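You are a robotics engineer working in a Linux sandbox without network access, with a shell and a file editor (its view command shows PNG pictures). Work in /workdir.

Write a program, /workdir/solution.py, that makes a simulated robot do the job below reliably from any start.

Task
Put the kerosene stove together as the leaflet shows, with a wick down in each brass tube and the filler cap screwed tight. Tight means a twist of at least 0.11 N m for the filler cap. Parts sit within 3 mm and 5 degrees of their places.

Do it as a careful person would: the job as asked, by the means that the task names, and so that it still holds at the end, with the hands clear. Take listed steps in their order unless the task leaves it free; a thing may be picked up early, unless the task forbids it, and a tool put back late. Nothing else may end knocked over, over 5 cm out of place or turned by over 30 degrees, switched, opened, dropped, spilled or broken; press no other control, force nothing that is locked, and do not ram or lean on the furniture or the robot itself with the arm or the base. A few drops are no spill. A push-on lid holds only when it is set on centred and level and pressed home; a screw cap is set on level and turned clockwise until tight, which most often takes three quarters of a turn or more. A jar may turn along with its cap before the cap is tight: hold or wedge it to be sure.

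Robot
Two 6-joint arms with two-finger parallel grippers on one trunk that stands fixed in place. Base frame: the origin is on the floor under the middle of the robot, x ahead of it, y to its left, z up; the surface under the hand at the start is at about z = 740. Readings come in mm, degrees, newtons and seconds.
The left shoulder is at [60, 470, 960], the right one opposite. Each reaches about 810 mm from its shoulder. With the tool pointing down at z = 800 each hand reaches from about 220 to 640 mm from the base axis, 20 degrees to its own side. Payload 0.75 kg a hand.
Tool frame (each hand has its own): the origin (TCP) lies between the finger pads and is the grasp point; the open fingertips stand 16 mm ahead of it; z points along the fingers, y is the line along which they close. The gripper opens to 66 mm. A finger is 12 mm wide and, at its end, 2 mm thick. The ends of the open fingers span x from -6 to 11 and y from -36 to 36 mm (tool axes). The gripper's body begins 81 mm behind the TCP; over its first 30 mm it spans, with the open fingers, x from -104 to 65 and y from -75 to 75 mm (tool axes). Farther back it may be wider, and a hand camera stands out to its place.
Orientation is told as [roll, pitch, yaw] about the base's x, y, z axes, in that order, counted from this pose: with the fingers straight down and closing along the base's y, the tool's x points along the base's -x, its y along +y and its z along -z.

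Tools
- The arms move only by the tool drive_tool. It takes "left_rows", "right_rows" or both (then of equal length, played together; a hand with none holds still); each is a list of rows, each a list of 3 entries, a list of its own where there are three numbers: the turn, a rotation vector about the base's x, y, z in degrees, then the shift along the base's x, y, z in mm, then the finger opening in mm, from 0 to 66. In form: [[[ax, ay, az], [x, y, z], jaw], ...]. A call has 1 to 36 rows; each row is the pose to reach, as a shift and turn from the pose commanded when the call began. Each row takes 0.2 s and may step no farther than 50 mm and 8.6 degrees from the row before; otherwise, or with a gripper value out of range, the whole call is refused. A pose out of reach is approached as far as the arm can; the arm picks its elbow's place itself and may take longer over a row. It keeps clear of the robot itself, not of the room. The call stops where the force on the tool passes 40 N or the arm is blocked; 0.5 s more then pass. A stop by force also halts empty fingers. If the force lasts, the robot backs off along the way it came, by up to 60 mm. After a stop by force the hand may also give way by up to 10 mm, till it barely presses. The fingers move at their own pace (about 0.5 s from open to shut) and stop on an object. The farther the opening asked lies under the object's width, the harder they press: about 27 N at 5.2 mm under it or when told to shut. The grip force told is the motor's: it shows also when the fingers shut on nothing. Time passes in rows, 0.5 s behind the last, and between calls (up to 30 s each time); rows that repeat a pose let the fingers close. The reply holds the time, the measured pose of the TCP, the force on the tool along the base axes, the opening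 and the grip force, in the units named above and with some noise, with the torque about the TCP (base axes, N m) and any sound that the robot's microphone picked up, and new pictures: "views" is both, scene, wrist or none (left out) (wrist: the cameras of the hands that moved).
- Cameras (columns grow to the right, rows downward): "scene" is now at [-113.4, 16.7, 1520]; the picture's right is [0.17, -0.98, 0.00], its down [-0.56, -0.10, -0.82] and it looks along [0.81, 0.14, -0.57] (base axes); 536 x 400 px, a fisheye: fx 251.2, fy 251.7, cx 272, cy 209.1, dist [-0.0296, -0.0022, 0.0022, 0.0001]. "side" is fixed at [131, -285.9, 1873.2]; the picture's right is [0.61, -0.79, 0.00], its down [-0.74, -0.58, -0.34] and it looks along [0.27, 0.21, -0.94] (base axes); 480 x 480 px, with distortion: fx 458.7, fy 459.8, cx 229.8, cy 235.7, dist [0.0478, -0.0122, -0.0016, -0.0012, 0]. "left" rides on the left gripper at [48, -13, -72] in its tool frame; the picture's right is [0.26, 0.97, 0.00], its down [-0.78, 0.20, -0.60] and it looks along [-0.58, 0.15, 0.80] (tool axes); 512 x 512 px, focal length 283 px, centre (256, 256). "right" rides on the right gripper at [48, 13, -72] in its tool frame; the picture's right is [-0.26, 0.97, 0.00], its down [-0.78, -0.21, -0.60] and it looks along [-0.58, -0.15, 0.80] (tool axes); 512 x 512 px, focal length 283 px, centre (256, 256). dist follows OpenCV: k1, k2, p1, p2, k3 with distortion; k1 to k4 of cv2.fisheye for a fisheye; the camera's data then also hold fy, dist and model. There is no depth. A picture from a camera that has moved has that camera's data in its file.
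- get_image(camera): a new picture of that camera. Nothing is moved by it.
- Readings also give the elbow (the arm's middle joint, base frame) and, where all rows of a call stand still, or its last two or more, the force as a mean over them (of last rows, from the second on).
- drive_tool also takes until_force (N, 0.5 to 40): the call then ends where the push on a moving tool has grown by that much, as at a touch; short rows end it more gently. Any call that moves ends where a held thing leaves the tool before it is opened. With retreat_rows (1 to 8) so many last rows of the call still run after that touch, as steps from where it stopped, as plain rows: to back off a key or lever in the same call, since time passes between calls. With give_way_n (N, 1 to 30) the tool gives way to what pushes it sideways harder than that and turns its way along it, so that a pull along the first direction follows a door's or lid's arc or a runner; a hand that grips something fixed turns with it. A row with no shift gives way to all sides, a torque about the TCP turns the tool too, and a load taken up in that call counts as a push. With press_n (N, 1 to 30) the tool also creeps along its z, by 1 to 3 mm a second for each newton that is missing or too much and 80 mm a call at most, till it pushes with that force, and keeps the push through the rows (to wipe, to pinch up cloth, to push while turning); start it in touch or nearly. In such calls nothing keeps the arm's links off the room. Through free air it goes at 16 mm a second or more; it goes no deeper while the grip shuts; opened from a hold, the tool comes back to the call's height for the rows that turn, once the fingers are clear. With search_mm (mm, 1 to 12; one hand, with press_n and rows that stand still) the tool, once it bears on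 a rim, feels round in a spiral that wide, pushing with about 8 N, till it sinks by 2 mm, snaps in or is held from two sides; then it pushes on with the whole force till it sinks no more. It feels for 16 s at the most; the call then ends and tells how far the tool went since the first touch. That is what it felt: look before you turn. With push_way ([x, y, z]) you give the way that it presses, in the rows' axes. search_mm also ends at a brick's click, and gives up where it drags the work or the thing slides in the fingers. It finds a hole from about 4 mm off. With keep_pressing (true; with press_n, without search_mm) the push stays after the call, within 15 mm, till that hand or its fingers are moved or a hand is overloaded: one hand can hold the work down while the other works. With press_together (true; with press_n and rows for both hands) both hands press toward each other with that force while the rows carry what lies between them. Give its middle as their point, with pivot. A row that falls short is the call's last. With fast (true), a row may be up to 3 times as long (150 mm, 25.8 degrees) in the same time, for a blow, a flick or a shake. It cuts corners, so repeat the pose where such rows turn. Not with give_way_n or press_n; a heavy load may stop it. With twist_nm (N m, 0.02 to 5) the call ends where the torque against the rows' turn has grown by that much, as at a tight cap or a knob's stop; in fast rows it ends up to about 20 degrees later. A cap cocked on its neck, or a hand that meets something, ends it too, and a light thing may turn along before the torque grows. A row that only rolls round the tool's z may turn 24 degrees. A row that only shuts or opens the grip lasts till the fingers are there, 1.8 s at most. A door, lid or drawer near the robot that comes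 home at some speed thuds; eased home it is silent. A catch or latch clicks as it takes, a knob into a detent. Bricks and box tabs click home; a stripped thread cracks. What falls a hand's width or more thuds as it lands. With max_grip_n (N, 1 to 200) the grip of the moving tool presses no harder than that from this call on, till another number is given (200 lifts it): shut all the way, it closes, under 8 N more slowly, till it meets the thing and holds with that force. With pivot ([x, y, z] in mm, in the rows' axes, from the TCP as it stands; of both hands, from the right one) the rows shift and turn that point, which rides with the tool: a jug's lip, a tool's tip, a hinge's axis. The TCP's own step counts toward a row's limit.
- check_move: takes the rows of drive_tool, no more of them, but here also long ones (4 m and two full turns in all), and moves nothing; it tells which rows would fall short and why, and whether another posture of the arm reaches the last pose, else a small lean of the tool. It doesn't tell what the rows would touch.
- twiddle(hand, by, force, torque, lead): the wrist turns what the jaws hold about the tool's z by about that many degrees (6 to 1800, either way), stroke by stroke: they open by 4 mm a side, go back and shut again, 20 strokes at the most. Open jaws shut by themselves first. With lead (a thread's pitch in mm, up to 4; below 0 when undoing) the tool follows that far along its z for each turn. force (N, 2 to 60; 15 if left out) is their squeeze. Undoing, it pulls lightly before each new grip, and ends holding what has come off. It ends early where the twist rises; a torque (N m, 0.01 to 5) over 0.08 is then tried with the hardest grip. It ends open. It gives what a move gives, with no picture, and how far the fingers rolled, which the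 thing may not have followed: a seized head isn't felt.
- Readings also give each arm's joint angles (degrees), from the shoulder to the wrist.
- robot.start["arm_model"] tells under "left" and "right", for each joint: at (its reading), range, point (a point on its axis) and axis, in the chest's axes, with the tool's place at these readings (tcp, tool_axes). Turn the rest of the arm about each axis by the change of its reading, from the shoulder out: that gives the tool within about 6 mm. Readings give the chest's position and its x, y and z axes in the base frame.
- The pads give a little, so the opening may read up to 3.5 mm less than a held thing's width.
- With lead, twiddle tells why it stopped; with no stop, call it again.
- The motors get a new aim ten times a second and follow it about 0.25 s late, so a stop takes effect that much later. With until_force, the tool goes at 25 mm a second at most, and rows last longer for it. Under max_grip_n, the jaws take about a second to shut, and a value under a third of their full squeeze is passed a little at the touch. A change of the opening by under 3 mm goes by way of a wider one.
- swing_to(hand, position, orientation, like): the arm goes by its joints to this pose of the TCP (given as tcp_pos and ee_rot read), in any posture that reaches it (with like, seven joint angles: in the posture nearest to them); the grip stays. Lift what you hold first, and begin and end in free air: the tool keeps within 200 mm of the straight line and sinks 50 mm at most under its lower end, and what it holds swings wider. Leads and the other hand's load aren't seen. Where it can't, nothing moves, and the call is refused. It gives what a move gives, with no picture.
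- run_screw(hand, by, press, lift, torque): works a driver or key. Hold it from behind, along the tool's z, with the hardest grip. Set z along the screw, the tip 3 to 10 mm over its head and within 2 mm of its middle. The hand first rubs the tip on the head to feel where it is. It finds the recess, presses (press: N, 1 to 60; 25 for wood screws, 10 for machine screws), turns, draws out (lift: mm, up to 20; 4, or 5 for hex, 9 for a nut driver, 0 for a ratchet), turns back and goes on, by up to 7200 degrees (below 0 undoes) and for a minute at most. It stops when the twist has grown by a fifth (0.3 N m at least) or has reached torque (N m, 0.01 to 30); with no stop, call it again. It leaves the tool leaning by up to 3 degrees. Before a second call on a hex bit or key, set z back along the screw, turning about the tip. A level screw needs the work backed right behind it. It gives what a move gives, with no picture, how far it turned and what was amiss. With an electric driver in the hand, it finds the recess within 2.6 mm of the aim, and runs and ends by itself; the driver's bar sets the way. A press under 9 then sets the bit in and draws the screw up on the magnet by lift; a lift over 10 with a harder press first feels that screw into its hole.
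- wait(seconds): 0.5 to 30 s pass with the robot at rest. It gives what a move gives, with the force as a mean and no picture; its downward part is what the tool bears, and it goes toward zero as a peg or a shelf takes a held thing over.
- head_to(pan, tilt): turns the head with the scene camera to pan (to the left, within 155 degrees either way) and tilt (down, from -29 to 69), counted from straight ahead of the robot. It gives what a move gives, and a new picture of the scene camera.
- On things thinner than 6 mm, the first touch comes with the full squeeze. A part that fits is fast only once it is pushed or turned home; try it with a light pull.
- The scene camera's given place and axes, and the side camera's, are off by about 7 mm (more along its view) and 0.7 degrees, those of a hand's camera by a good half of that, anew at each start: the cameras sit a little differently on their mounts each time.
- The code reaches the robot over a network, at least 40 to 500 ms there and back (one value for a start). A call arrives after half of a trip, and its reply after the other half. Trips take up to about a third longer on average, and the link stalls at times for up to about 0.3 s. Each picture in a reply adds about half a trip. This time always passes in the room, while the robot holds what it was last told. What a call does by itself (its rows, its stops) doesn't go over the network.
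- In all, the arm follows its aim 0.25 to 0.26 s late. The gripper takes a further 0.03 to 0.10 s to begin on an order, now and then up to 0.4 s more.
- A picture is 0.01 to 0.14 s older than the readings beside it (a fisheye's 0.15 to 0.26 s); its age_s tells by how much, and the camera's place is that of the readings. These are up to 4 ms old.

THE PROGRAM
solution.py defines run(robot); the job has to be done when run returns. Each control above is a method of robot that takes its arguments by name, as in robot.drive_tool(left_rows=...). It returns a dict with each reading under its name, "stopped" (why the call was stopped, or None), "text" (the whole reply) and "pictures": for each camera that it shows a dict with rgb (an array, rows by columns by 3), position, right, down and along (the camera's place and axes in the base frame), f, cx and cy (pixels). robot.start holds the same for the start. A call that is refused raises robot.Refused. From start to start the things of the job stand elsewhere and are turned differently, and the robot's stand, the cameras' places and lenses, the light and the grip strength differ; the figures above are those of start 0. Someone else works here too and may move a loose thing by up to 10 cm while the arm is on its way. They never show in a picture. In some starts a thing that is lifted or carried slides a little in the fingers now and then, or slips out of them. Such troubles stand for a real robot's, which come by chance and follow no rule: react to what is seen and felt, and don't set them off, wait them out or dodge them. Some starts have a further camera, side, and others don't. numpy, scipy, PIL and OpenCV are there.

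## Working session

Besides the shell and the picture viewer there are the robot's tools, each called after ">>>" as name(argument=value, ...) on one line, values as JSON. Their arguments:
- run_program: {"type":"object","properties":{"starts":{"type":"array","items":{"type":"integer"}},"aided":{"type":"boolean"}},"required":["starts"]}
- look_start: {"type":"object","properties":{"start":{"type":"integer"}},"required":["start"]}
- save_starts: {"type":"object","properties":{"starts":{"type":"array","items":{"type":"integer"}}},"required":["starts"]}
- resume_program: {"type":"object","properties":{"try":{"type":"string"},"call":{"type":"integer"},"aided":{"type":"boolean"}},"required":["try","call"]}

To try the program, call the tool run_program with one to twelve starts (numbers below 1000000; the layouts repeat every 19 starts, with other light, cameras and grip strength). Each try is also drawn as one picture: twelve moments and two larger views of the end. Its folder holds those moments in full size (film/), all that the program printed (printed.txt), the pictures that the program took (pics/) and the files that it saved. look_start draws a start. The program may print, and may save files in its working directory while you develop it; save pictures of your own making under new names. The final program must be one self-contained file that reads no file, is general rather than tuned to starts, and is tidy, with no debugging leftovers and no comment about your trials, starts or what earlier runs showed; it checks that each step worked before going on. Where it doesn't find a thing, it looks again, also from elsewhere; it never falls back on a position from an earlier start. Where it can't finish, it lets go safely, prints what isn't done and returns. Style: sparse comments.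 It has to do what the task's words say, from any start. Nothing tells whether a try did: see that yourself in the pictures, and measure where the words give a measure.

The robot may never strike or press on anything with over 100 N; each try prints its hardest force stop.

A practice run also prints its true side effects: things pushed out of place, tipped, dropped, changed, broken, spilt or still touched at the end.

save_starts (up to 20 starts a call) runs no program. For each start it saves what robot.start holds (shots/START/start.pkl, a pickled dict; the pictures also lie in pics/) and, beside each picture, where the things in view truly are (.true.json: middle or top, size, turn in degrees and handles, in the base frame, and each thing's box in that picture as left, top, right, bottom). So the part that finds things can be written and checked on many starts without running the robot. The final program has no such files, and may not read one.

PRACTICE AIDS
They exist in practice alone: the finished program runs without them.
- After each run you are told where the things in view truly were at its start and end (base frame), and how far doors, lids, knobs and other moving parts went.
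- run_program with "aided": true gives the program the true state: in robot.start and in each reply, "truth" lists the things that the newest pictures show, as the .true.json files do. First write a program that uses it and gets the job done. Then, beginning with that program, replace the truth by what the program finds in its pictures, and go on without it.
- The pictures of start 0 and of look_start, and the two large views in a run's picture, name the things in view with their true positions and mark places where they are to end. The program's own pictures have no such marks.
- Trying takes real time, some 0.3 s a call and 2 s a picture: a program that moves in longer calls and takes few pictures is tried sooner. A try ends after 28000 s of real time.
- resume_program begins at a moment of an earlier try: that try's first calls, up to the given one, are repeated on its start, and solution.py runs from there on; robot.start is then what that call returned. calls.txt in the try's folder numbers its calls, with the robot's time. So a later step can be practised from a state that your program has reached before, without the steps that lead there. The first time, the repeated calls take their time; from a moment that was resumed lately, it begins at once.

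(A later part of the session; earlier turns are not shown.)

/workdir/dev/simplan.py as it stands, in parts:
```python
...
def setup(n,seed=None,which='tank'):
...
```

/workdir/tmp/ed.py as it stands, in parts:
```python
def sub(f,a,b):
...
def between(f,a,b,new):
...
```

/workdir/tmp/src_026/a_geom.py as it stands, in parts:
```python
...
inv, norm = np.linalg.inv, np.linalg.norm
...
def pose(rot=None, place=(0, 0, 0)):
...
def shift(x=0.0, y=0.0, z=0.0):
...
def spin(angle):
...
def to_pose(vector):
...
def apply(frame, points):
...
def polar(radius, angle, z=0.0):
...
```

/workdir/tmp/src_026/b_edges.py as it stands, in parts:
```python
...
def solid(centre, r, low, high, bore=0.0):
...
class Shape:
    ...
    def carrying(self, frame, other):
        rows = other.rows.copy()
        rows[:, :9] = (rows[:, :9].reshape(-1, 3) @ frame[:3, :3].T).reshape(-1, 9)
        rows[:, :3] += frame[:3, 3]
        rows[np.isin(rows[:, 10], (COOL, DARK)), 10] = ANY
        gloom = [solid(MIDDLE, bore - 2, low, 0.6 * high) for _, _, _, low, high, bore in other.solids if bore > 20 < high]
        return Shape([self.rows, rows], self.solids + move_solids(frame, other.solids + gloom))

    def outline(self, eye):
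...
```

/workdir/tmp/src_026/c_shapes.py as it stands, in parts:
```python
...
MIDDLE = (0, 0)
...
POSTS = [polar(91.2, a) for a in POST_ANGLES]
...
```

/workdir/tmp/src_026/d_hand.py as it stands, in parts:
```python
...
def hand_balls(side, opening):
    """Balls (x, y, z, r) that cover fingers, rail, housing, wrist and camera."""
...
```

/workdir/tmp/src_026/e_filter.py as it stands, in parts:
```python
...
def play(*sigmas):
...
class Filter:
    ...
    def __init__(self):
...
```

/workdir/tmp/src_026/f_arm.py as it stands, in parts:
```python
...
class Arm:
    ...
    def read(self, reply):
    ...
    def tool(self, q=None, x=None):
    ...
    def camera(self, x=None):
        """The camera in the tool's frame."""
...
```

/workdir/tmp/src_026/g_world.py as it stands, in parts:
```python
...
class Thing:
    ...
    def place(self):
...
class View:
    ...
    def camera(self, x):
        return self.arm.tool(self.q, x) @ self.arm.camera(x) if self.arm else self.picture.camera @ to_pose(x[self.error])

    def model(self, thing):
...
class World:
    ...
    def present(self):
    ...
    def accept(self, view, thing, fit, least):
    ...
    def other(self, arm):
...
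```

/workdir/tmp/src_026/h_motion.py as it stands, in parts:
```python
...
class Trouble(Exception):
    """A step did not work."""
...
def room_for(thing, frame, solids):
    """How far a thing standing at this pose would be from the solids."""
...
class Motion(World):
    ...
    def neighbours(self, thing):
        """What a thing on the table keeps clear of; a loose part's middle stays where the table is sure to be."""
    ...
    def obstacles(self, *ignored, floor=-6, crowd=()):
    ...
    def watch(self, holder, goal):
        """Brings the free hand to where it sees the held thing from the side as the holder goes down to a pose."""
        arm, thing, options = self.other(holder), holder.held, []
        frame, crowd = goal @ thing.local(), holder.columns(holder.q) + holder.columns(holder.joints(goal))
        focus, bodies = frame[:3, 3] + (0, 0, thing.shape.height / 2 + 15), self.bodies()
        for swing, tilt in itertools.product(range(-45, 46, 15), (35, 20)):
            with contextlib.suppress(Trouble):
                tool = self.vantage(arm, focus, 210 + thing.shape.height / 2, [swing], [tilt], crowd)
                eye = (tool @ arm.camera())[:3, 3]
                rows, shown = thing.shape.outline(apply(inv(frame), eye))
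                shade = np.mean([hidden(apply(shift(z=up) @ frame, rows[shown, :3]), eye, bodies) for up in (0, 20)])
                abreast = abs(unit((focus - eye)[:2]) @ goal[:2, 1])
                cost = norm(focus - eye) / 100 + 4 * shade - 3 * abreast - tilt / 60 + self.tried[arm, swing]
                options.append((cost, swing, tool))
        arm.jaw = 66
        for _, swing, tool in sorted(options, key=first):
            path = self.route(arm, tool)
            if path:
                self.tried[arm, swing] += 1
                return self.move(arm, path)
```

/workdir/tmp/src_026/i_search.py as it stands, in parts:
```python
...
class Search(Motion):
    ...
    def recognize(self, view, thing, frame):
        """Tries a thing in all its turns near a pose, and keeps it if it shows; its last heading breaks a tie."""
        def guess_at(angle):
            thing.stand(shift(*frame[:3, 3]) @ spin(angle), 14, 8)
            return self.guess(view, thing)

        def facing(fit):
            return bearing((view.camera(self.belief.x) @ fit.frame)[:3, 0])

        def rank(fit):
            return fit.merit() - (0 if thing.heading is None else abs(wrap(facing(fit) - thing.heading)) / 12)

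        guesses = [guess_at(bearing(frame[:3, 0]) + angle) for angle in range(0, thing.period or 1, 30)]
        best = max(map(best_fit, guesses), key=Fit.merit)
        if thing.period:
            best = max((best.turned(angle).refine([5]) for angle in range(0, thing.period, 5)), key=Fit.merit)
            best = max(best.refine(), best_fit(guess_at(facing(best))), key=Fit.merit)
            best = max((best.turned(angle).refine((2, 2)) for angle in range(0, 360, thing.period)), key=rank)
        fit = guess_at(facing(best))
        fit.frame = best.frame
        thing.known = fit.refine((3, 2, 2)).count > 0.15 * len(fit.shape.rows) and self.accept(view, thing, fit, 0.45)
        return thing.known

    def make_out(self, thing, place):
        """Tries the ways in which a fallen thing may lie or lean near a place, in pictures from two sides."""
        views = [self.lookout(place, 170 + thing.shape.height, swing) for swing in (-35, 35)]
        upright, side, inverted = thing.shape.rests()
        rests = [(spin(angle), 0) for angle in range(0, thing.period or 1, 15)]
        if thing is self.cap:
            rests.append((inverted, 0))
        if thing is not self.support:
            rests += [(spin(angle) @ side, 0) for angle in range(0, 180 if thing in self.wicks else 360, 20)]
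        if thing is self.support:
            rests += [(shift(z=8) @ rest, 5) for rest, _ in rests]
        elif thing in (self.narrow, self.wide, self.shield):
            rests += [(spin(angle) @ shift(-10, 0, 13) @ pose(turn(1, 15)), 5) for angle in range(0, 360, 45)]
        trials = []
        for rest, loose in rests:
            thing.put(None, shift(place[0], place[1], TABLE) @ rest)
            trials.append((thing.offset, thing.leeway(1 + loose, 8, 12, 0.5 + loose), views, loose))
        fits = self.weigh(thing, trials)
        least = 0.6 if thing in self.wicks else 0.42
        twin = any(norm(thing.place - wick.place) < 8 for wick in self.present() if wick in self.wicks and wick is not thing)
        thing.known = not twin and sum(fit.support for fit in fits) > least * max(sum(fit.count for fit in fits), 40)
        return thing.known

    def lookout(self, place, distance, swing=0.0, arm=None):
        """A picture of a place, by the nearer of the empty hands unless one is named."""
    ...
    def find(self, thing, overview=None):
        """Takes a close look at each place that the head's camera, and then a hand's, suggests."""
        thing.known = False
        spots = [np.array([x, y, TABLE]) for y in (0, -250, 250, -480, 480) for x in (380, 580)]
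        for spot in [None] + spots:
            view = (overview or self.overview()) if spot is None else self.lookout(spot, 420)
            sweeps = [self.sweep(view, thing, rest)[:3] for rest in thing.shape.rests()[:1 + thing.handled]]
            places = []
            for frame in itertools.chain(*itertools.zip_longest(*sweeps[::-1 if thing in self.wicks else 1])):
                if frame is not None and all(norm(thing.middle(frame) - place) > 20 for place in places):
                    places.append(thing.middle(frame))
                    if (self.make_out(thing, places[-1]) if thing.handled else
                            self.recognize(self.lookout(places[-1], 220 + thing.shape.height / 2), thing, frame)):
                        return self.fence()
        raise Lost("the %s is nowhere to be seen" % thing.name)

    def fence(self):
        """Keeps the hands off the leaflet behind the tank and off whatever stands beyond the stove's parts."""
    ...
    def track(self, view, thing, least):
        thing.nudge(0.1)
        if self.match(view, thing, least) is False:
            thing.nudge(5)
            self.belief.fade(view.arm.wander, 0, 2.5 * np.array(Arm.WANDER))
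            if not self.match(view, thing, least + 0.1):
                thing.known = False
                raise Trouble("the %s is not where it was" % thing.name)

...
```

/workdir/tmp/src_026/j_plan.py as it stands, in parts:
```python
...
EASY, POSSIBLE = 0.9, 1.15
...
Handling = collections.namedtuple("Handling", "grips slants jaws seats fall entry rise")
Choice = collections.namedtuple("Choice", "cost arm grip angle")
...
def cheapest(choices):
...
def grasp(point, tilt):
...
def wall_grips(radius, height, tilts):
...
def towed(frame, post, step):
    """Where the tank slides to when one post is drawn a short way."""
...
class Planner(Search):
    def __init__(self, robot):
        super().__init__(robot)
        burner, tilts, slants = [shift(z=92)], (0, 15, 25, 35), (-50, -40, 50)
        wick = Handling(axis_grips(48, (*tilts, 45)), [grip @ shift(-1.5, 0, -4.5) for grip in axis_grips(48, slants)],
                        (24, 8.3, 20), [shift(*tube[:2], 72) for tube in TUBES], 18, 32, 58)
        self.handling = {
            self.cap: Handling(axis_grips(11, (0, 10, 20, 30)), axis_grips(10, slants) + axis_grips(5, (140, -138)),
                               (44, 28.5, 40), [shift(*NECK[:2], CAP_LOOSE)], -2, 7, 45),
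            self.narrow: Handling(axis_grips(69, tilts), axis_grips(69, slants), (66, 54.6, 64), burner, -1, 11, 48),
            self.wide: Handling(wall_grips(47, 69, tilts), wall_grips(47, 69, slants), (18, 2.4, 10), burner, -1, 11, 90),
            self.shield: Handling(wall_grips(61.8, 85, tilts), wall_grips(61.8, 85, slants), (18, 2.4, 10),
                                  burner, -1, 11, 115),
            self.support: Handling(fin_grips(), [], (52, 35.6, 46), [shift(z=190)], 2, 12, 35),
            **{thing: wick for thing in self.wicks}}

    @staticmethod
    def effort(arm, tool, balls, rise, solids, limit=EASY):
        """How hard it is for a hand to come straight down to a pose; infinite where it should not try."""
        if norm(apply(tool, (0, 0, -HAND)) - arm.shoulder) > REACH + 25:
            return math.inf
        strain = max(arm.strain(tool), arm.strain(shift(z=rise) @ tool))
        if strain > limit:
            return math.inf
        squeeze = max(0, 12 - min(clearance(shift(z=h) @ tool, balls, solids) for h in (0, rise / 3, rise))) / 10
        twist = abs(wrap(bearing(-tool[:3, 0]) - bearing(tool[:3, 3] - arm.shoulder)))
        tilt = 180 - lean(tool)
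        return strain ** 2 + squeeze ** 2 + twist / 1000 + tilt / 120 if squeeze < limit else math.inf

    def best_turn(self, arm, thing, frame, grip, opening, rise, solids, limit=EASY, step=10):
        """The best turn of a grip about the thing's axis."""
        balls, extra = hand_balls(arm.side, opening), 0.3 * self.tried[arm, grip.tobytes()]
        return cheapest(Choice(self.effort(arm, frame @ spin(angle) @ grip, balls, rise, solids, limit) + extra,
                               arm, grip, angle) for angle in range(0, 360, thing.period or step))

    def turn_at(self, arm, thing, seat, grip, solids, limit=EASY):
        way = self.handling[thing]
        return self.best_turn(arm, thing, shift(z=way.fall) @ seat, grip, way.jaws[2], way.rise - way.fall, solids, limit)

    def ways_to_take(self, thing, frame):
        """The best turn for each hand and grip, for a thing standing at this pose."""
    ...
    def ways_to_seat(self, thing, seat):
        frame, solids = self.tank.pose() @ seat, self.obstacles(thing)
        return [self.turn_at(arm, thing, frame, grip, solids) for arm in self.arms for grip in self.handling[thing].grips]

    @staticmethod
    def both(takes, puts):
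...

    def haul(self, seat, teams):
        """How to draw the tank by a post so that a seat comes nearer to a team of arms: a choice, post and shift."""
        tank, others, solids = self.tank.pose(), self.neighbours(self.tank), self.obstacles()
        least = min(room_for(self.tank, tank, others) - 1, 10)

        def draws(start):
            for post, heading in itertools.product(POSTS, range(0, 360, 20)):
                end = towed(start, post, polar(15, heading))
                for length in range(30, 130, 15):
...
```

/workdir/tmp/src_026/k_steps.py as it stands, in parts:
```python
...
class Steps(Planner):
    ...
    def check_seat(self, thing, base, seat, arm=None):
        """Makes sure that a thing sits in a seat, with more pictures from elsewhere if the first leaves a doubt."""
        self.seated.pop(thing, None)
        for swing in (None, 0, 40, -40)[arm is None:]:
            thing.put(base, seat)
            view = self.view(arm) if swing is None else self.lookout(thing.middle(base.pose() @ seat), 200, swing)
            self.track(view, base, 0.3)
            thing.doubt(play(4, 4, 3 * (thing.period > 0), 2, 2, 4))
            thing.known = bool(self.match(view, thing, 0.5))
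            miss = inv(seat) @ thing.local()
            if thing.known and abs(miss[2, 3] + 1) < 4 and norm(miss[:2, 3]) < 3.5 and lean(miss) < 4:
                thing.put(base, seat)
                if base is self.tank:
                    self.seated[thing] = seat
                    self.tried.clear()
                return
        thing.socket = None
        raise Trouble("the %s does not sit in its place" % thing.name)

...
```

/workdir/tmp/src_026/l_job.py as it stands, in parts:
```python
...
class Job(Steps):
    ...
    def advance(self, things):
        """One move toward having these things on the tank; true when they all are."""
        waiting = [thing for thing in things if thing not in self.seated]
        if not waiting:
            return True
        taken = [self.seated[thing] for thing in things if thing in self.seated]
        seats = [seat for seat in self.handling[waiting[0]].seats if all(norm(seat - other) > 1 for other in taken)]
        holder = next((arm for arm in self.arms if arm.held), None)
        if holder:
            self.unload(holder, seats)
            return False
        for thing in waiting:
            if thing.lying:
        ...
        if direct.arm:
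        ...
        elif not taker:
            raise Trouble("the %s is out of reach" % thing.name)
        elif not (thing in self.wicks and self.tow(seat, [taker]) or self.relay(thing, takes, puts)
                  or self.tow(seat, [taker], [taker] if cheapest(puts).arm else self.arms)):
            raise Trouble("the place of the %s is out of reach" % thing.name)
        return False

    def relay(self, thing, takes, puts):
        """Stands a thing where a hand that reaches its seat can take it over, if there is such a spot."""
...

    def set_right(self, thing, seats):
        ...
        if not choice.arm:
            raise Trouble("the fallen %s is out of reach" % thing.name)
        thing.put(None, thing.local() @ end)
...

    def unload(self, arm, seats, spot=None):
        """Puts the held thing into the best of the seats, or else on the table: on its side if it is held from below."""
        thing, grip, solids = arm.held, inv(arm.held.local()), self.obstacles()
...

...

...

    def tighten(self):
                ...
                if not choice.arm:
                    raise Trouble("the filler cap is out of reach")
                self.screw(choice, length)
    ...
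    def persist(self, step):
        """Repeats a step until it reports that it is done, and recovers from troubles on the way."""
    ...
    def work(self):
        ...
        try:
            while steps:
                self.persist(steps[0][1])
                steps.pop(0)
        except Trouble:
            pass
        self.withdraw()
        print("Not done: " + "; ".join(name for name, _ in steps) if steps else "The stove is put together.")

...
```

```bash
cd /workdir && cat src/f_arm.py src/d_hand.py && cat > tmp/reach.py <<'E'
import sys; sys.argv=[sys.argv[0]]+sys.argv[1:]
src=open('/workdir/dev/simplan.py').read().split("if __name__")[0]; exec(src)
for which in sys.argv[1:]:
    bad=tot=worse=0
    for n in range(19):
        for seed in range(5):
            W=setup(n,n*100+seed,which); th=getattr(W,which); ths=W.wicks if which=='block' else [th]
            if which=='block':
                ths=[max(W.wicks,key=lambda w:norm(w.place-W.arms[1].shoulder)),min(W.wicks,key=lambda w:norm(w.place-W.arms[1].shoulder))]
            for t in ths:
                tot+=1
                c=cheapest(W.ways_to_take(t,t.pose()))
                if not c.arm:
                    way=W.handling[t]; c2=cheapest(W.best_turn(a,t,t.pose(),g,way.jaws[0],45,W.obstacles(t),POSSIBLE) for a in W.arms for g in way.grips)
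                    bad+=1; worse+=not c2.arm; print(which,n,seed,t.place[:2].round(),'possible' if c2.arm else 'IMPOSSIBLE',flush=True)
    print('==',which,tot,bad,worse,flush=True)
E
(timeout 550 python3 tmp/reach.py cap narrow block > tmp/r1.txt 2>&1 &); timeout 550 python3 tmp/reach.py wide shield support > tmp/r2.txt 2>&1; cat tmp/r1.txt tmp/r2.txt
```

```text
# ---------------------------------------------------------------- an arm

class Arm:
    """Moves in true poses: it allows for the calibration error, the sag and the joints' friction."""
    WANDER = (0.25, 0.25, 0.25, 0.8, 0.8, 0.8)

    def __init__(self, robot, name, belief):
        self.robot, self.name, self.belief = robot, name, belief
        self.side = 1 if name == "right" else -1
        signs = np.array([self.side, 1, 1, self.side, 1, self.side])
        angles = np.delete(robot.start[name + "_joint angles"], 2) * signs
        self.shoulder = np.round((robot.start[name + "_tcp_pos"] - chain(np.zeros(3), angles)[0][:3, 3]) / 5) * 5
        self.errors = belief.claim([2] * 6 + [0, 0.15, 0.2, 1, 1, 0] + [0.3, 0.3, 0.3, 2, 2, 2])
        self.mount = belief.claim([0.35, 0.35, 0.35, 2.5, 2.5, 4.2])
        self.wander = belief.claim(self.WANDER)
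        self.parts = [self.errors, self.mount, self.wander]
        self.q, self.jaw, self.held = angles, 66.0, None
        self.band = np.r_[np.zeros(6), 0.3, 0.85, 0.5, 0.15, 0.2, 0.2]
        self.band_cov = play(*[0.5] * 6, 0.1, 0.15, 0.1, 0.05, 0.05, 0.05, *[0] * 6)
        self.read(robot.start)
        self.guess_aim()

    def guess_aim(self):
        """Rows count from the pose last commanded, which is known only roughly at the start and after a stop."""
        self.aim = self.command(self.q, 0)
        self.band_cov[12:], self.band_cov[:, 12:] = 0, 0
        self.band_cov[12:, 12:] = play(1.2, 1.2, 1.2, 3, 3, 6)

    def read(self, reply):
        rot = Rotation.from_euler("xyz", reply[self.name + "_ee_rot"], degrees=True).as_matrix() @ DOWN
        self.read_pose(pose(rot, reply[self.name + "_tcp_pos"]))
        self.opening = reply[self.name + "_opening"]

    def read_pose(self, tool):
        q = solve(self.shoulder, tool)
        self.belief.fade(self.wander, math.exp(-norm((q - self.q) * (1, 1, 1, 0.5, 0.5, 0.5)) / 50), self.WANDER)
        self.q = q

    def tool(self, q=None, x=None):
        q, x = self.q if q is None else q, self.belief.x if x is None else x
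        offsets, bending, base = x[self.errors].reshape(3, 6)
        reach = chain(np.zeros(3), q + offsets + bending * (gravity_load(q) - (0, 6.5, 3.8, 0, 0, 0)))[0]
        return shift(*self.shoulder) @ to_pose(base) @ reach @ to_pose(x[self.wander])

    def camera(self, x=None):
        """The camera in the tool's frame."""
        return camera_mount(self.side) @ to_pose((self.belief.x if x is None else x)[self.mount])

    def joints(self, tool, rounds=3):
        """The readings at which the hand truly stands at this pose, or as near as the joints allow."""
        q = solve(self.shoulder, tool)
        for _ in range(rounds):
            q = solve(self.shoulder, chain(self.shoulder, q)[0] @ inv(self.tool(q)) @ tool, REACH + 7)
        return np.clip(q, LOW - 3, HIGH + 3)

    def command(self, q, way):
        sag = gravity_load(q) * (0, 0.13, 0.16, 0.3, 0.3, 0)
        return chain(self.shoulder, q - sag + self.band[:6] + way * self.band[6:])[0]

    def send(self, aims, **options):
        """Plays tool poses as rows; returns why they were cut short, if they were."""
        for start in range(0, len(aims), 36):
            batch = aims[start:start + 36]
            rows = [[Rotation.from_matrix(aim[:3, :3] @ self.aim[:3, :3].T).as_rotvec(degrees=True).tolist(),
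                     (aim[:3, 3] - self.aim[:3, 3]).tolist(), float(self.jaw)] for aim in batch]
            reply = self.robot.drive_tool(**{self.name + "_rows": rows}, **options)
            self.read(reply)
            self.aim = batch[-1]
            if reply["stopped"] or "out of reach" in reply["text"]:
                self.guess_aim()
                return reply["stopped"] or "out of reach"
        return None

    def follow(self, path, pace=30.0, touching=False, **options):
        """Runs through joint poses, pushing each joint past its friction and relaxing it at the end."""
        steps, last = [], self.q
        for q in path:
            move = to_vector(inv(chain(self.shoulder, last)[0]) @ chain(self.shoulder, q)[0])
            size = max(norm(move[3:]), 6 * norm(move[:3]), 6 * np.abs(q - last).max())
            steps += list(np.linspace(last, q, int(size / pace) + 2)[1:])
            last = q
        before = steps[-2] if len(steps) > 1 else self.q
        steps[-1:] = [before + 0.6 * (last - before), before + 0.9 * (last - before), last]
        aims, way, previous, start = [], np.zeros(6), self.q, self.q
        for q in steps:
            moving = np.abs(q - previous) > 0.025
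            way, previous = np.where(moving, np.sign(q - previous), way), np.where(moving, q, previous)
            aims.append(self.command(q, way))
        aims += [aims[-1], self.command(last, 0.75 * way)]
        stopped = self.send(self.limit(aims), **options)
        if not stopped and not touching:
            self.learn(way, last - self.q, norm(last - start))
        return stopped

    def limit(self, aims):
        """Splits steps that are too long for one row."""
        result, last = [], self.aim
        for aim in aims:
            move = to_vector(inv(last) @ aim)
            pieces = int(max(norm(move[:3]) / 8, norm(move[3:]) / 46)) + 1
            result += [last @ to_pose(move * i / pieces) for i in range(1, pieces)] + [aim]
            last = aim
        return result

    def learn(self, way, short, travel):
        """Updates each joint's dead band, and the pose last commanded, from what a move fell short by."""
        self.band_cov[:12, :12] += np.diag(np.repeat(np.hypot((0.015, 0.002), (0.004 * travel, 0.0002 * travel)), 6) ** 2)
        tool, places, axes = chain(self.shoulder, self.q)
        to_joints = inv(np.c_[axes, np.radians(np.cross(axes, tool[:3, 3] - places))].T)
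        noise = to_joints @ play(0.25, 0.25, 0.25, 0.6, 0.6, 0.6) @ to_joints.T
        moved = way != 0
        sense = np.c_[np.eye(6), np.diag(way), to_joints][moved]
        gain = self.band_cov @ sense.T @ inv(sense @ self.band_cov @ sense.T + noise[moved][:, moved])
        change = gain @ short[moved] / max(1, np.abs(short[:3]).max() / 2)
        self.band_cov -= gain @ sense @ self.band_cov
        self.band += change[:12]
        self.band[6:] = np.clip(self.band[6:], 0.05, 1.4)
        self.aim = pose(to_pose(-change[12:])[:3, :3] @ self.aim[:3, :3], self.aim[:3, 3] - change[15:])

    def straight(self, goal, start=None):
        start = self.tool() if start is None else start
        rotation = Rotation.from_matrix(goal[:3, :3] @ start[:3, :3].T).as_rotvec()
        move = goal[:3, 3] - start[:3, 3]
        pieces = int(max(norm(move) / 20, np.degrees(norm(rotation)) / 6)) + 1
        return [self.joints(pose(Rotation.from_rotvec(rotation * t).as_matrix() @ start[:3, :3],
                                 start[:3, 3] + move * t)) for t in np.arange(1, pieces + 1) / pieces]

    def settle(self, goal, within=0.6, tries=5):
        """Corrects until the readings put the hand at the goal; height and turn matter less."""
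        for _ in range(tries):
            tool = self.tool()
            miss, turned = goal[:3, 3] - tool[:3, 3], norm(to_vector(inv(goal) @ tool)[:3])
            if norm(miss[:2]) < within and abs(miss[2]) < 2.5 * within and turned < 0.5 + within:
                return True
            self.follow(self.straight(goal), 10)
        return False

    def set_jaw(self, opening):
        self.jaw = opening
        self.send([self.aim] * 3)

    def columns(self, q):
        """Upright cylinders that cover forearm, hand and load, and all the air above them."""
        tool, places = self.tool(q), chain(self.shoulder, q)[1]
        hand = apply(tool, [(0, 0, -15), (0, 42, -90), (0, -42, -90), (35, 0, -90), (-75, 0, -120), (0, 0, -140)])
        solids = [solid(place, 42, place[2] - 42, 0) for place in (*hand, *np.linspace(places[2], places[4], 6))]
        if self.held:
            solids += move_solids(tool @ self.held.local(), self.held.shape.body)
        return [solid((x, y), r, low, 2000) for x, y, r, low, _, _ in solids]

    def strain(self, tool):
        """Zero for an easy pose, over one for a pose out of reach."""
        q = self.joints(tool, 1)
        span = norm(chain(np.zeros(3), q)[1][-1])
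        return max(0, 1 + (span - REACH) / 40, 1 - min((q - LOW).min(), (HIGH - q).min()) / 15)


# ---------------------------------------------------------------- the hand

PAD = np.array([3.5, 0, 7.0])


def camera_mount(side):
    right = unit(np.array([-0.2556 * side, 0.9668, 0]))
    along = np.array([-0.5773, -0.1526 * side, 0.8021])
    along = unit(along - right * (along @ right))
    return pose(np.c_[right, np.cross(along, right), along], (48.4, 12.7 * side, -72.45))


def finger_shape(opening):
    rows = []
    for way in (1, -1):
        for start, end, count in (((16.4, 16.1, -19), (9.95, 3.3, 12), 18), ((8.5, 0, 13.7), (1.3, -0.2, 13.4), 8),
                                  ((-0.2, -0.1, 12), (-17, 4.55, -35), 18)):
            ends = [(x, way * (opening / 2 + y), z) for x, y, z in (start, end)]
            rows.append(line(*ends[::way], count, DARK))
    return Shape(rows)


# Cross sections of a finger: z, lowest and highest x, thickness.
FINGER = np.array([(15, 0, 10, 2.5), (-28, -15, 18.5, 20), (-50, -23, 25, 42), (-80, -23, 25, 42)])
# Rail, wrist, housing and camera: their spans in x, y and z.
HAND_BOXES = [((-28, 28), (-76, 76), (-110, -78)), ((-38, 38), (-38, 38), (-250, -110)),
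              ((-112, -30), (-30, 30), (-145, -100)), ((28, 72), (-30, 30), (-115, -65))]


def finger_corners(section, opening, way):
    z, low, high, thick = section
    return [(x, way * (opening / 2 + y), z) for x in (low, high) for y in (0, thick)]


def cover_hand(picture, tool_in_camera, opening, boxes=()):
    pieces = [finger_corners(FINGER[k], opening, way) + finger_corners(FINGER[k + 1], opening, way)
              for way in (1, -1) for k in range(3)]
    for corners in pieces + [list(itertools.product(*box)) for box in boxes]:
        points = apply(tool_in_camera, corners)
        points[:, 2] = np.maximum(points[:, 2], 6)
        hull = cv2.convexHull(np.round(picture.project(points)).astype(np.int32))
        cv2.fillConvexPoly(picture.free, hull, 0)
        cv2.polylines(picture.free, [hull], True, 0, 7)


def hand_balls(side, opening):
    """Balls (x, y, z, r) that cover fingers, rail, housing, wrist and camera."""
    balls = []
    for way, z in itertools.product((1, -1), (15, 8, 0, -10, -20, -30, -42, -55, -68)):
        section = [np.interp(-z, -FINGER[:, 0], column) for column in FINGER.T]
        section[3] = min(section[3], 28)
        balls += [(*corner, 0.5) for corner in finger_corners(section, opening, way)]
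        balls.append(((section[1] + section[2]) / 2, way * (opening / 2 + section[3]), z, 0.5))
    balls += [(x, y, z, 8) for x in (-20, 0, 20) for y in np.linspace(-68, 68, 11) for z in (-86, -102)]
    balls += [(x, y, z, 10) for x in range(-102, -20, 18) for y in (-17, 17) for z in (-110, -135)]
    balls += [(0, 0, z, 38) for z in (-125, -155, -185, -210)]
    balls += [(56, 15 * side, -82, 15), (40, 10 * side, -100, 16)]
    return np.array(balls, float)


def gap(balls, solids):
    """Least distance between balls and upright cylinders."""
    x, y, r, low, high, bore = np.asarray(solids, float).T
    out = np.hypot(balls[:, :1] - x, balls[:, 1:2] - y)
    out = np.maximum(out - r, np.where(bore > 0, bore - out, -r))
    up = np.maximum(low - balls[:, 2:3], balls[:, 2:3] - high)
    distance = np.hypot(np.maximum(out, 0), np.maximum(up, 0)) + np.minimum(np.maximum(out, up), 0)
    return float((distance - balls[:, 3:]).min())


cap 10 0 [464.  40.] possible
cap 14 3 [360.  62.] possible
== cap 95 2 0
== narrow 95 0 0
== wide 95 0 0
shield 7 0 [672.  86.] possible
shield 7 1 [702.  98.] IMPOSSIBLE
shield 7 4 [657.  74.] possible
shield 10 1 [690. 133.] possible
shield 16 0 [725. 183.] possible
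== shield 95 5 1
== support 95 0 0
```

```bash
cd /workdir && cat tmp/r1.txt; grep -l -i "crack" runs/02*/log.txt; grep -h "text:" runs/02[356]*/log.txt | sed 's/^\[[0-9]*\] *//' | sed 's/[0-9.]\+/N/g' | sort | uniq -c | sort -rn | head; cat > tmp/e1.py <<'E'
exec(open('/workdir/tmp/ed.py').read())
sub('i_search.py',"self.accept(view, thing, fit, 0.45)","self.accept(view, thing, fit, 0.35)")
sub('i_search.py',"least + 0.1)","least + 0.05)")
sub('i_search.py',"""        for spot in [None] + spots:
""","""        for spot, swing in zip([None] + spots, itertools.cycle((0, 35, -35))):
""")
sub('i_search.py',"""                    if (self.make_out(thing, places[-1]) if thing.handled else
                            self.recognize(self.lookout(places[-1], 220 + thing.shape.height / 2), thing, frame)):
                        return self.fence()
""","""                    if thing.handled:
                        self.make_out(thing, places[-1])
                    else:
                        self.recognize(self.lookout(places[-1], 220 + thing.shape.height / 2, swing), thing, frame)
                    if thing.known:
                        return self.fence()
""")
E
cat tmp/ed.py
```

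```text
cap 10 0 [464.  40.] possible
cap 14 3 [360.  62.] possible
== cap 95 2 0
== narrow 95 0 0
      5 text: heard: thud
      2 text: left hand out of reach, approached as far as the arm can: row N (row N: the arm is stretched; short by N mm and N degrees)
def sub(f,a,b):
    s=open('/workdir/src/'+f).read(); assert s.count(a)==1,(f,a,s.count(a)); open('/workdir/src/'+f,'w').write(s.replace(a,b))
def between(f,a,b,new):
    s=open('/workdir/src/'+f).read(); assert s.count(a)==1,(f,a,s.count(a)); i=s.index(a); j=s.index(b,i) if b else len(s); open('/workdir/src/'+f,'w').write(s[:i]+new+s[j:])
```

```bash
cd /workdir && cat >> tmp/e1.py <<'E'
sub('j_plan.py',"""    @staticmethod
    def effort(arm, tool, balls, rise, solids, limit=EASY):
        \"\"\"How hard it is for a hand to come straight down to a pose; infinite where it should not try.\"\"\"
""","""    def effort(self, arm, tool, balls, rise, solids, limit=None):
        \"\"\"How hard it is for a hand to come straight down to a pose; infinite where it should not try.\"\"\"
        limit = limit or self.limit
""")
sub('j_plan.py',"solids, limit=EASY, step=10)","solids, limit=None, step=10)")
sub('j_plan.py',"grip, solids, limit=EASY):","grip, solids, limit=None):")
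sub('j_plan.py',"""        super().__init__(robot)
""","""        super().__init__(robot)
        self.limit = EASY
""")
sub('k_steps.py',"""                    self.seated[thing] = seat
""","""                    self.seated[thing], self.limit = seat, EASY
""")
sub('l_job.py','raise Trouble("the %s is out of reach" % thing.name)','raise self.out_of_reach(thing.carrier or thing)')
sub('l_job.py','raise Trouble("the place of the %s is out of reach" % thing.name)','raise self.out_of_reach(self.tank)')
sub('l_job.py','raise Trouble("the fallen %s is out of reach" % thing.name)','raise self.out_of_reach(thing)')
sub('l_job.py','raise Trouble("the filler cap is out of reach")','raise self.out_of_reach(self.tank)')
sub('l_job.py',"""    def relay(self""","""    def out_of_reach(self, thing):
        \"\"\"Has a thing looked for anew, and lets the arms stretch farther for it.\"\"\"
        thing.known, self.limit = False, POSSIBLE
        return Trouble("the %s is out of reach" % thing.name)

    def relay(self""")
E
python3 tmp/e1.py && grep -n "effort\|EASY" src/*.py && awk 'length>120{print FILENAME": "FNR": "length}' src/*.py; cat src/a_geom.py src/e_filter.py
```

```text
src/j_plan.py:3:EASY, POSSIBLE = 0.9, 1.15
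src/j_plan.py:45:        self.limit = EASY
src/j_plan.py:59:    def effort(self, arm, tool, balls, rise, solids, limit=None):
src/j_plan.py:75:        return cheapest(Choice(self.effort(arm, frame @ spin(angle) @ grip, balls, rise, solids, limit) + extra,
src/j_plan.py:144:            costs = [self.effort(arm, frame @ spin(angle) @ grip, balls, 20, solids) for angle in range(0, 360, 10)]
src/j_plan.py:179:                    choices.append(Choice(self.effort(arm, tank @ grip, balls, 40, beside)
src/j_plan.py:180:                                          + self.effort(arm, shift(*move) @ tank @ grip, balls, 40, self.obstacles(self.tank)),
src/k_steps.py:79:        if math.isinf(self.effort(arm, goal(way.fall), hand_balls(arm.side, way.jaws[2]), 20, self.obstacles(), 1.17)):
src/k_steps.py:139:                    self.seated[thing], self.limit = seat, EASY
src/b_edges.py: 83: 123
src/f_arm.py: 107: 122
src/g_world.py: 75: 122
src/i_search.py: 69: 125
src/j_plan.py: 53: 122
src/j_plan.py: 80: 122
src/j_plan.py: 90: 122
src/j_plan.py: 180: 127
src/l_job.py: 60: 121
"""Assembles the kerosene stove: filler cap, six wicks, two sleeves, heat shield, pan support.

Units are mm and degrees. Edge models of the parts are fitted to the pictures, and one Kalman
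filter turns the fits into the places of the parts and the errors of arms and cameras.
"""
import collections
import contextlib
import copy
import functools
import itertools
import math

import cv2
import numpy as np
from scipy.optimize import linear_sum_assignment
from scipy.spatial.transform import Rotation

inv, norm = np.linalg.inv, np.linalg.norm


# ---------------------------------------------------------------- poses

def turn(axis, angle):
    c, s = math.cos(math.radians(angle)), math.sin(math.radians(angle))
    i, j = (axis + 1) % 3, (axis + 2) % 3
    rot = np.eye(3)
    rot[i, i], rot[i, j], rot[j, i], rot[j, j] = c, -s, s, c
    return rot


def pose(rot=None, place=(0, 0, 0)):
    result = np.eye(4)
    if rot is not None:
        result[:3, :3] = rot
    result[:3, 3] = place
    return result


def shift(x=0.0, y=0.0, z=0.0):
    return pose(None, (x, y, z))


def spin(angle):
    return pose(turn(2, angle))


def to_pose(vector):
    return pose(cv2.Rodrigues(np.radians(np.array(vector[:3], float)))[0], vector[3:])


def to_vector(frame):
    return np.r_[Rotation.from_matrix(frame[:3, :3]).as_rotvec(degrees=True), frame[:3, 3]]


def apply(frame, points):
    return np.asarray(points) @ frame[:3, :3].T + frame[:3, 3]


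def unit(vectors):
    return vectors / (norm(vectors, axis=-1, keepdims=True) + 1e-12)


def polar(radius, angle, z=0.0):
    return np.array([radius * math.cos(math.radians(angle)), radius * math.sin(math.radians(angle)), z])


def bearing(vector):
    return math.degrees(math.atan2(vector[1], vector[0]))


def wrap(angle, period=360.0):
    return (angle + period / 2) % period - period / 2


def first(pair):
    return pair[0]


def lean(frame):
    return math.degrees(math.acos(np.clip(frame[2, 2], -1, 1)))


DOWN = np.diag([-1.0, 1.0, -1.0])


def pointing(place, yaw, tilt):
    """Tool pose with the fingers down, leaning by tilt toward the direction yaw."""
    return pose(turn(2, yaw) @ turn(1, -tilt) @ DOWN, place)


# ---------------------------------------------------------------- arm kinematics

AXES = (2, 1, 1, 0, 1, 0)
UPPER_ARM, FOREARM, HAND = np.array([59.55, 0, 300]), 300.0, 199.7
LINKS = np.array([(0, 0, 0), (0, 0, 0), UPPER_ARM, (FOREARM, 0, 0), (0, 0, 0), (0, 0, 0)])
FLANGE = np.array([[0, 0, 1], [0, 1, 0], [-1, 0, 0.0]])
LOW, HIGH = np.array([-150, -60, 14, -110, 12, -168]), np.array([150, 66, 160, 110, 121, 168])
REACH = 594.0


def chain(shoulder, q):
    """Tool pose, joint places and joint axes."""
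    rot, place, places, axes = np.eye(3), shoulder, [], []
    for axis, link, angle in zip(AXES, LINKS, q - np.array([0, 0, 90, 0, 0, 0])):
        place = place + rot @ link
        rot = rot @ turn(axis, angle)
        places.append(place)
        axes.append(rot[:, axis])
    return pose(rot @ FLANGE, place + HAND * rot[:, 0]), np.array(places), np.array(axes)


def solve(shoulder, tool, farthest=605.3):
    """Joint angles for a tool pose, elbow up; the wrist is drawn in where it is too far."""
    wrist = tool[:3, 3] - HAND * tool[:3, 2] - shoulder
    upper = norm(UPPER_ARM)
    span = np.clip(norm(wrist), 50, farthest)
    rise = math.degrees(math.atan2(wrist[2], math.hypot(wrist[0], wrist[1])))
    at_shoulder = math.degrees(math.acos((span ** 2 + upper ** 2 - FOREARM ** 2) / (2 * span * upper)))
    at_wrist = math.degrees(math.acos((span ** 2 + FOREARM ** 2 - upper ** 2) / (2 * span * FOREARM)))
    q0 = bearing(wrist)
    q1 = bearing(UPPER_ARM[::2]) - rise - at_shoulder
    q2 = at_wrist - rise - q1 + 90
    rest = (turn(2, q0) @ turn(1, q1 + q2 - 90)).T @ tool[:3, :3] @ FLANGE.T
    return np.array([q0, q1, q2, bearing((-rest[2, 0], rest[1, 0])),
                     math.degrees(math.acos(np.clip(rest[0, 0], -1, 1))), bearing((rest[0, 2], rest[0, 1]))])


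def gravity_load(q):
    """Torque of the arm's own weight on each joint, in N m."""
    tool, places, axes = chain(np.zeros(3), q)
    masses = ((places[2] / 2, 0.8, 2), ((places[2] + places[3]) / 2, 0.8, 3),
              (apply(tool, (-10, 0, -125)), 0.9, 6))
    load = np.zeros(6)
    for centre, mass, joints in masses:
        arm = centre - places[:joints]
        load[:joints] += 0.00981 * mass * (arm[:, 0] * axes[:joints, 1] - arm[:, 1] * axes[:joints, 0])
    return load


# ---------------------------------------------------------------- what is known

TABLE = 740.0


def play(*sigmas):
    return np.diag(np.square(sigmas, dtype=float))


class Filter:
    """Kalman filter whose users each claim a slice of the state."""

    def __init__(self):
        self.x, self.cov = np.zeros(0), np.zeros((0, 0))

    def claim(self, sigmas):
        part = slice(len(self.x), len(self.x) + len(sigmas))
        self.x, self.cov = np.pad(self.x, (0, len(sigmas))), np.pad(self.cov, (0, len(sigmas)))
        self.fade(part, 0, sigmas)
        return part

    def fade(self, part, kept, sigmas):
        self.x[part] *= kept
        self.cov[part] *= kept
        self.cov[:, part] *= kept
        self.cov[part, part] += play(*sigmas) * (1 - kept ** 2)

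    def linearize(self, predict, parts, x):
        frame = predict(x)
        back, slope = inv(frame), np.zeros((6, len(x)))
        for i in itertools.chain(*(range(part.start, part.stop) for part in parts)):
            nudged = x.copy()
            nudged[i] += 1e-3
            step = back @ predict(nudged)
            slope[:, i] = np.r_[np.degrees([step[2, 1], step[0, 2], step[1, 0]]), step[:3, 3]] / 1e-3
        return frame, slope

    def expect(self, predict, parts):
        frame, slope = self.linearize(predict, parts, self.x)
        return frame, slope @ self.cov @ slope.T

    def update(self, predict, parts, fit):
        soften = inv(np.eye(6) + fit.information @ np.diag([0.1, 0.1, 0.1, 0.15, 0.15, 0.15]) ** 2)
        information, pull, x = soften @ fit.information, soften @ fit.pull, self.x
        for _ in range(3):
            frame, slope = self.linearize(predict, parts, x)
            gain = self.cov @ slope.T @ inv(np.eye(6) + information @ slope @ self.cov @ slope.T)
            x = self.x + gain @ (pull - information @ (to_vector(inv(fit.frame) @ frame) + slope @ (self.x - x)))
        cov = self.cov - gain @ information @ slope @ self.cov
        self.x, self.cov = x, (cov + cov.T) / 2
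```

```bash
cd /workdir && cat > tmp/e2.py <<'E'
exec(open('/workdir/tmp/ed.py').read())
sub('b_edges.py',"""        gloom = [solid(MIDDLE, bore - 2, low, 0.6 * high) for _, _, _, low, high, bore in other.solids if bore > 20 < high]
""","""        gloom = [solid(MIDDLE, bore - 2, low, 0.6 * high)
                 for _, _, _, low, high, bore in other.solids if min(bore, high) > 20]
""")
sub('f_arm.py',"""        self.band_cov[:12, :12] += np.diag(np.repeat(np.hypot((0.015, 0.002), (0.004 * travel, 0.0002 * travel)), 6) ** 2)
""","""        drift = np.hypot((0.015, 0.002), (0.004 * travel, 0.0002 * travel))
        self.band_cov[:12, :12] += play(*np.repeat(drift, 6))
""")
sub('g_world.py',"""        return self.arm.tool(self.q, x) @ self.arm.camera(x) if self.arm else self.picture.camera @ to_pose(x[self.error])
""","""        if self.arm:
            return self.arm.tool(self.q, x) @ self.arm.camera(x)
        return self.picture.camera @ to_pose(x[self.error])
""")
sub('i_search.py',"""        twin = any(norm(thing.place - wick.place) < 8 for wick in self.present() if wick in self.wicks and wick is not thing)
""","""        twin = any(norm(thing.place - wick.place) < 8 for wick in self.wicks if wick.known and wick is not thing)
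""")
sub('j_plan.py',"""            self.wide: Handling(wall_grips(47, 69, tilts), wall_grips(47, 69, slants), (18, 2.4, 10), burner, -1, 11, 90),
""","""            self.wide: Handling(wall_grips(47, 69, tilts), wall_grips(47, 69, slants), (18, 2.4, 10),
                                burner, -1, 11, 90),
""")
sub('j_plan.py',"""        way = self.handling[thing]
        return self.best_turn(arm, thing, shift(z=way.fall) @ seat, grip, way.jaws[2], way.rise - way.fall, solids, limit)
""","""        way = self.handling[thing]
        frame = shift(z=way.fall) @ seat
        return self.best_turn(arm, thing, frame, grip, way.jaws[2], way.rise - way.fall, solids, limit)
""")
sub('j_plan.py',"""        return [self.turn_at(arm, thing, frame, grip, solids) for arm in self.arms for grip in self.handling[thing].grips]
""","""        return [self.turn_at(arm, thing, frame, grip, solids)
                for arm in self.arms for grip in self.handling[thing].grips]
""")
between('j_plan.py',"    def haul(self",None,'''    def way_to_draw(self, post, move):
        """The best way to hold a post of the tank while it is drawn by that much."""
        tank, solids, around = self.tank.pose(), self.obstacles(), self.obstacles(self.tank)
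        beside, choices = solids[np.hypot(*(solids[:, :2] - apply(tank, post)[:2]).T) > 1], []
        for arm, tilt, angle in itertools.product(self.arms, (0, 15), range(0, 360, 15)):
            grip, balls = shift(*post) @ spin(angle) @ grasp((0, 0, 178), tilt), hand_balls(arm.side, 40)
            at_start = self.effort(arm, tank @ grip, balls, 40, beside)
            at_end = self.effort(arm, shift(*move) @ tank @ grip, balls, 40, around)
            choices.append(Choice(at_start + at_end, arm, grip, 0))
        return cheapest(choices)

    def haul(self, seat, teams):
        """How to draw the tank by a post so that a seat comes nearer to a team of arms: a choice, post and shift."""
        tank, others = self.tank.pose(), self.neighbours(self.tank)
        least = min(room_for(self.tank, tank, others) - 1, 10)

        def draws(start):
            for post, heading in itertools.product(POSTS, range(0, 360, 20)):
                end = towed(start, post, polar(15, heading))
                for length in range(30, 130, 15):
                    end = towed(end, post, polar(15, heading))
                    if room_for(self.tank, end, others) < least:
                        break
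                    yield end, post, polar(length, heading)

        def remoteness(frame, arms):
            return min(norm((frame @ seat)[:2, 3] - arm.shoulder[:2]) for arm in arms)

        def gain(end, arms, more):
            if more:
                return max((gain(last, arms, False) - 0.1 * norm(move) for last, _, move in draws(end)), default=0)
            return min(remoteness(tank, arms) - remoteness(end, arms), 70)

        for more, team in itertools.product((False, True), teams):
            options = [(gain(end, team, more) - 0.1 * norm(move), post, move) for end, post, move in draws(tank)]
            for _, post, move in sorted((option for option in options if option[0] > 15), key=first, reverse=True):
                choice = self.way_to_draw(post, move)
                if choice.arm:
                    return choice, post, move
        return None


''')
sub('l_job.py','"""Puts the held thing into the best of the seats, or else on the table: on its side if it is held from below."""','"""Puts the held thing into the best of the seats, or else on the table: on its side if held from below."""')
sub('l_job.py',"""        try:
            while steps:
                self.persist(steps[0][1])
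                steps.pop(0)
        except Trouble:
            pass
""","""        with contextlib.suppress(Trouble):
            while steps:
                self.persist(steps[0][1])
                steps.pop(0)
""")
E
python3 tmp/e2.py && awk 'length>120{print FILENAME": "FNR": "length}' src/*.py; cat dev/mk.py; python3 dev/mk.py dev/trace.py; python3 tmp/t4.py 2>&1 | tail -3; (timeout 500 python3 dev/simplan.py 16,7 > tmp/a.txt 2>&1 &) ; timeout 500 python3 dev/simplan.py 7,10 shield cap; cat tmp/a.txt
```

```text
# python3 dev/mk.py [extra files...]: solution.py = src/* + extras (dev wrappers)
import sys,glob
s=''.join(open(f).read() for f in sorted(glob.glob('/workdir/src/[a-z]_*.py')))
for f in sys.argv[1:]: s+='\n\n'+open(f).read()
open('/workdir/solution.py','w').write(s.rstrip()+'\n')
[6]   = weigh 0.70/n125 0.59/n56
[6]   = gauge op 35.5 F[0.4 0.4 0.2] pad [ 50.83 -32.96  11.88] tilt 25.1 lean 0.1 [540.74 -99.48 948.82] 

 7 shield (565,148) | | r0 (r20/60) | TOW90 l45 l45 l45 l45 l35 TOW60 l35 | r25 | l35 | l35 | r25  52 
 7 cap (380,-282) | | r0 (r20/60) | TOW105 l45 l45 l35 l45 l35 TOW30 l35 | r25 | l35 | l35 | r25  36 
10 shield (629,66) | | l30 (r30/60) | r35 r35 r25 l45 r35 r45 | r25 | l0S(340,-15)>r25 | l35S(325,-135)>r25 | r25  48 
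10 cap (460,163) | | l30 (r30/60) | r35 r35 r25 l45 r35 r45 | r25 | l0S(340,-15)>r25 | l25S(325,-15)>r25 | r25  45 
16  (478,-130) | | l10S(385,0)>r10 TOW60 (r0/40) | r15 r25 r15 r25 r0 r15 | r0 | l0S(295,-75)>r0 | l25S(430,30)>r15 | r0  77 
 7  (542,-93) | | r0 (r20/60) | TOW105 l45 l45 l35 l45 l35 TOW30 l35 | r25 | l35 | l35 | r25  36 
```

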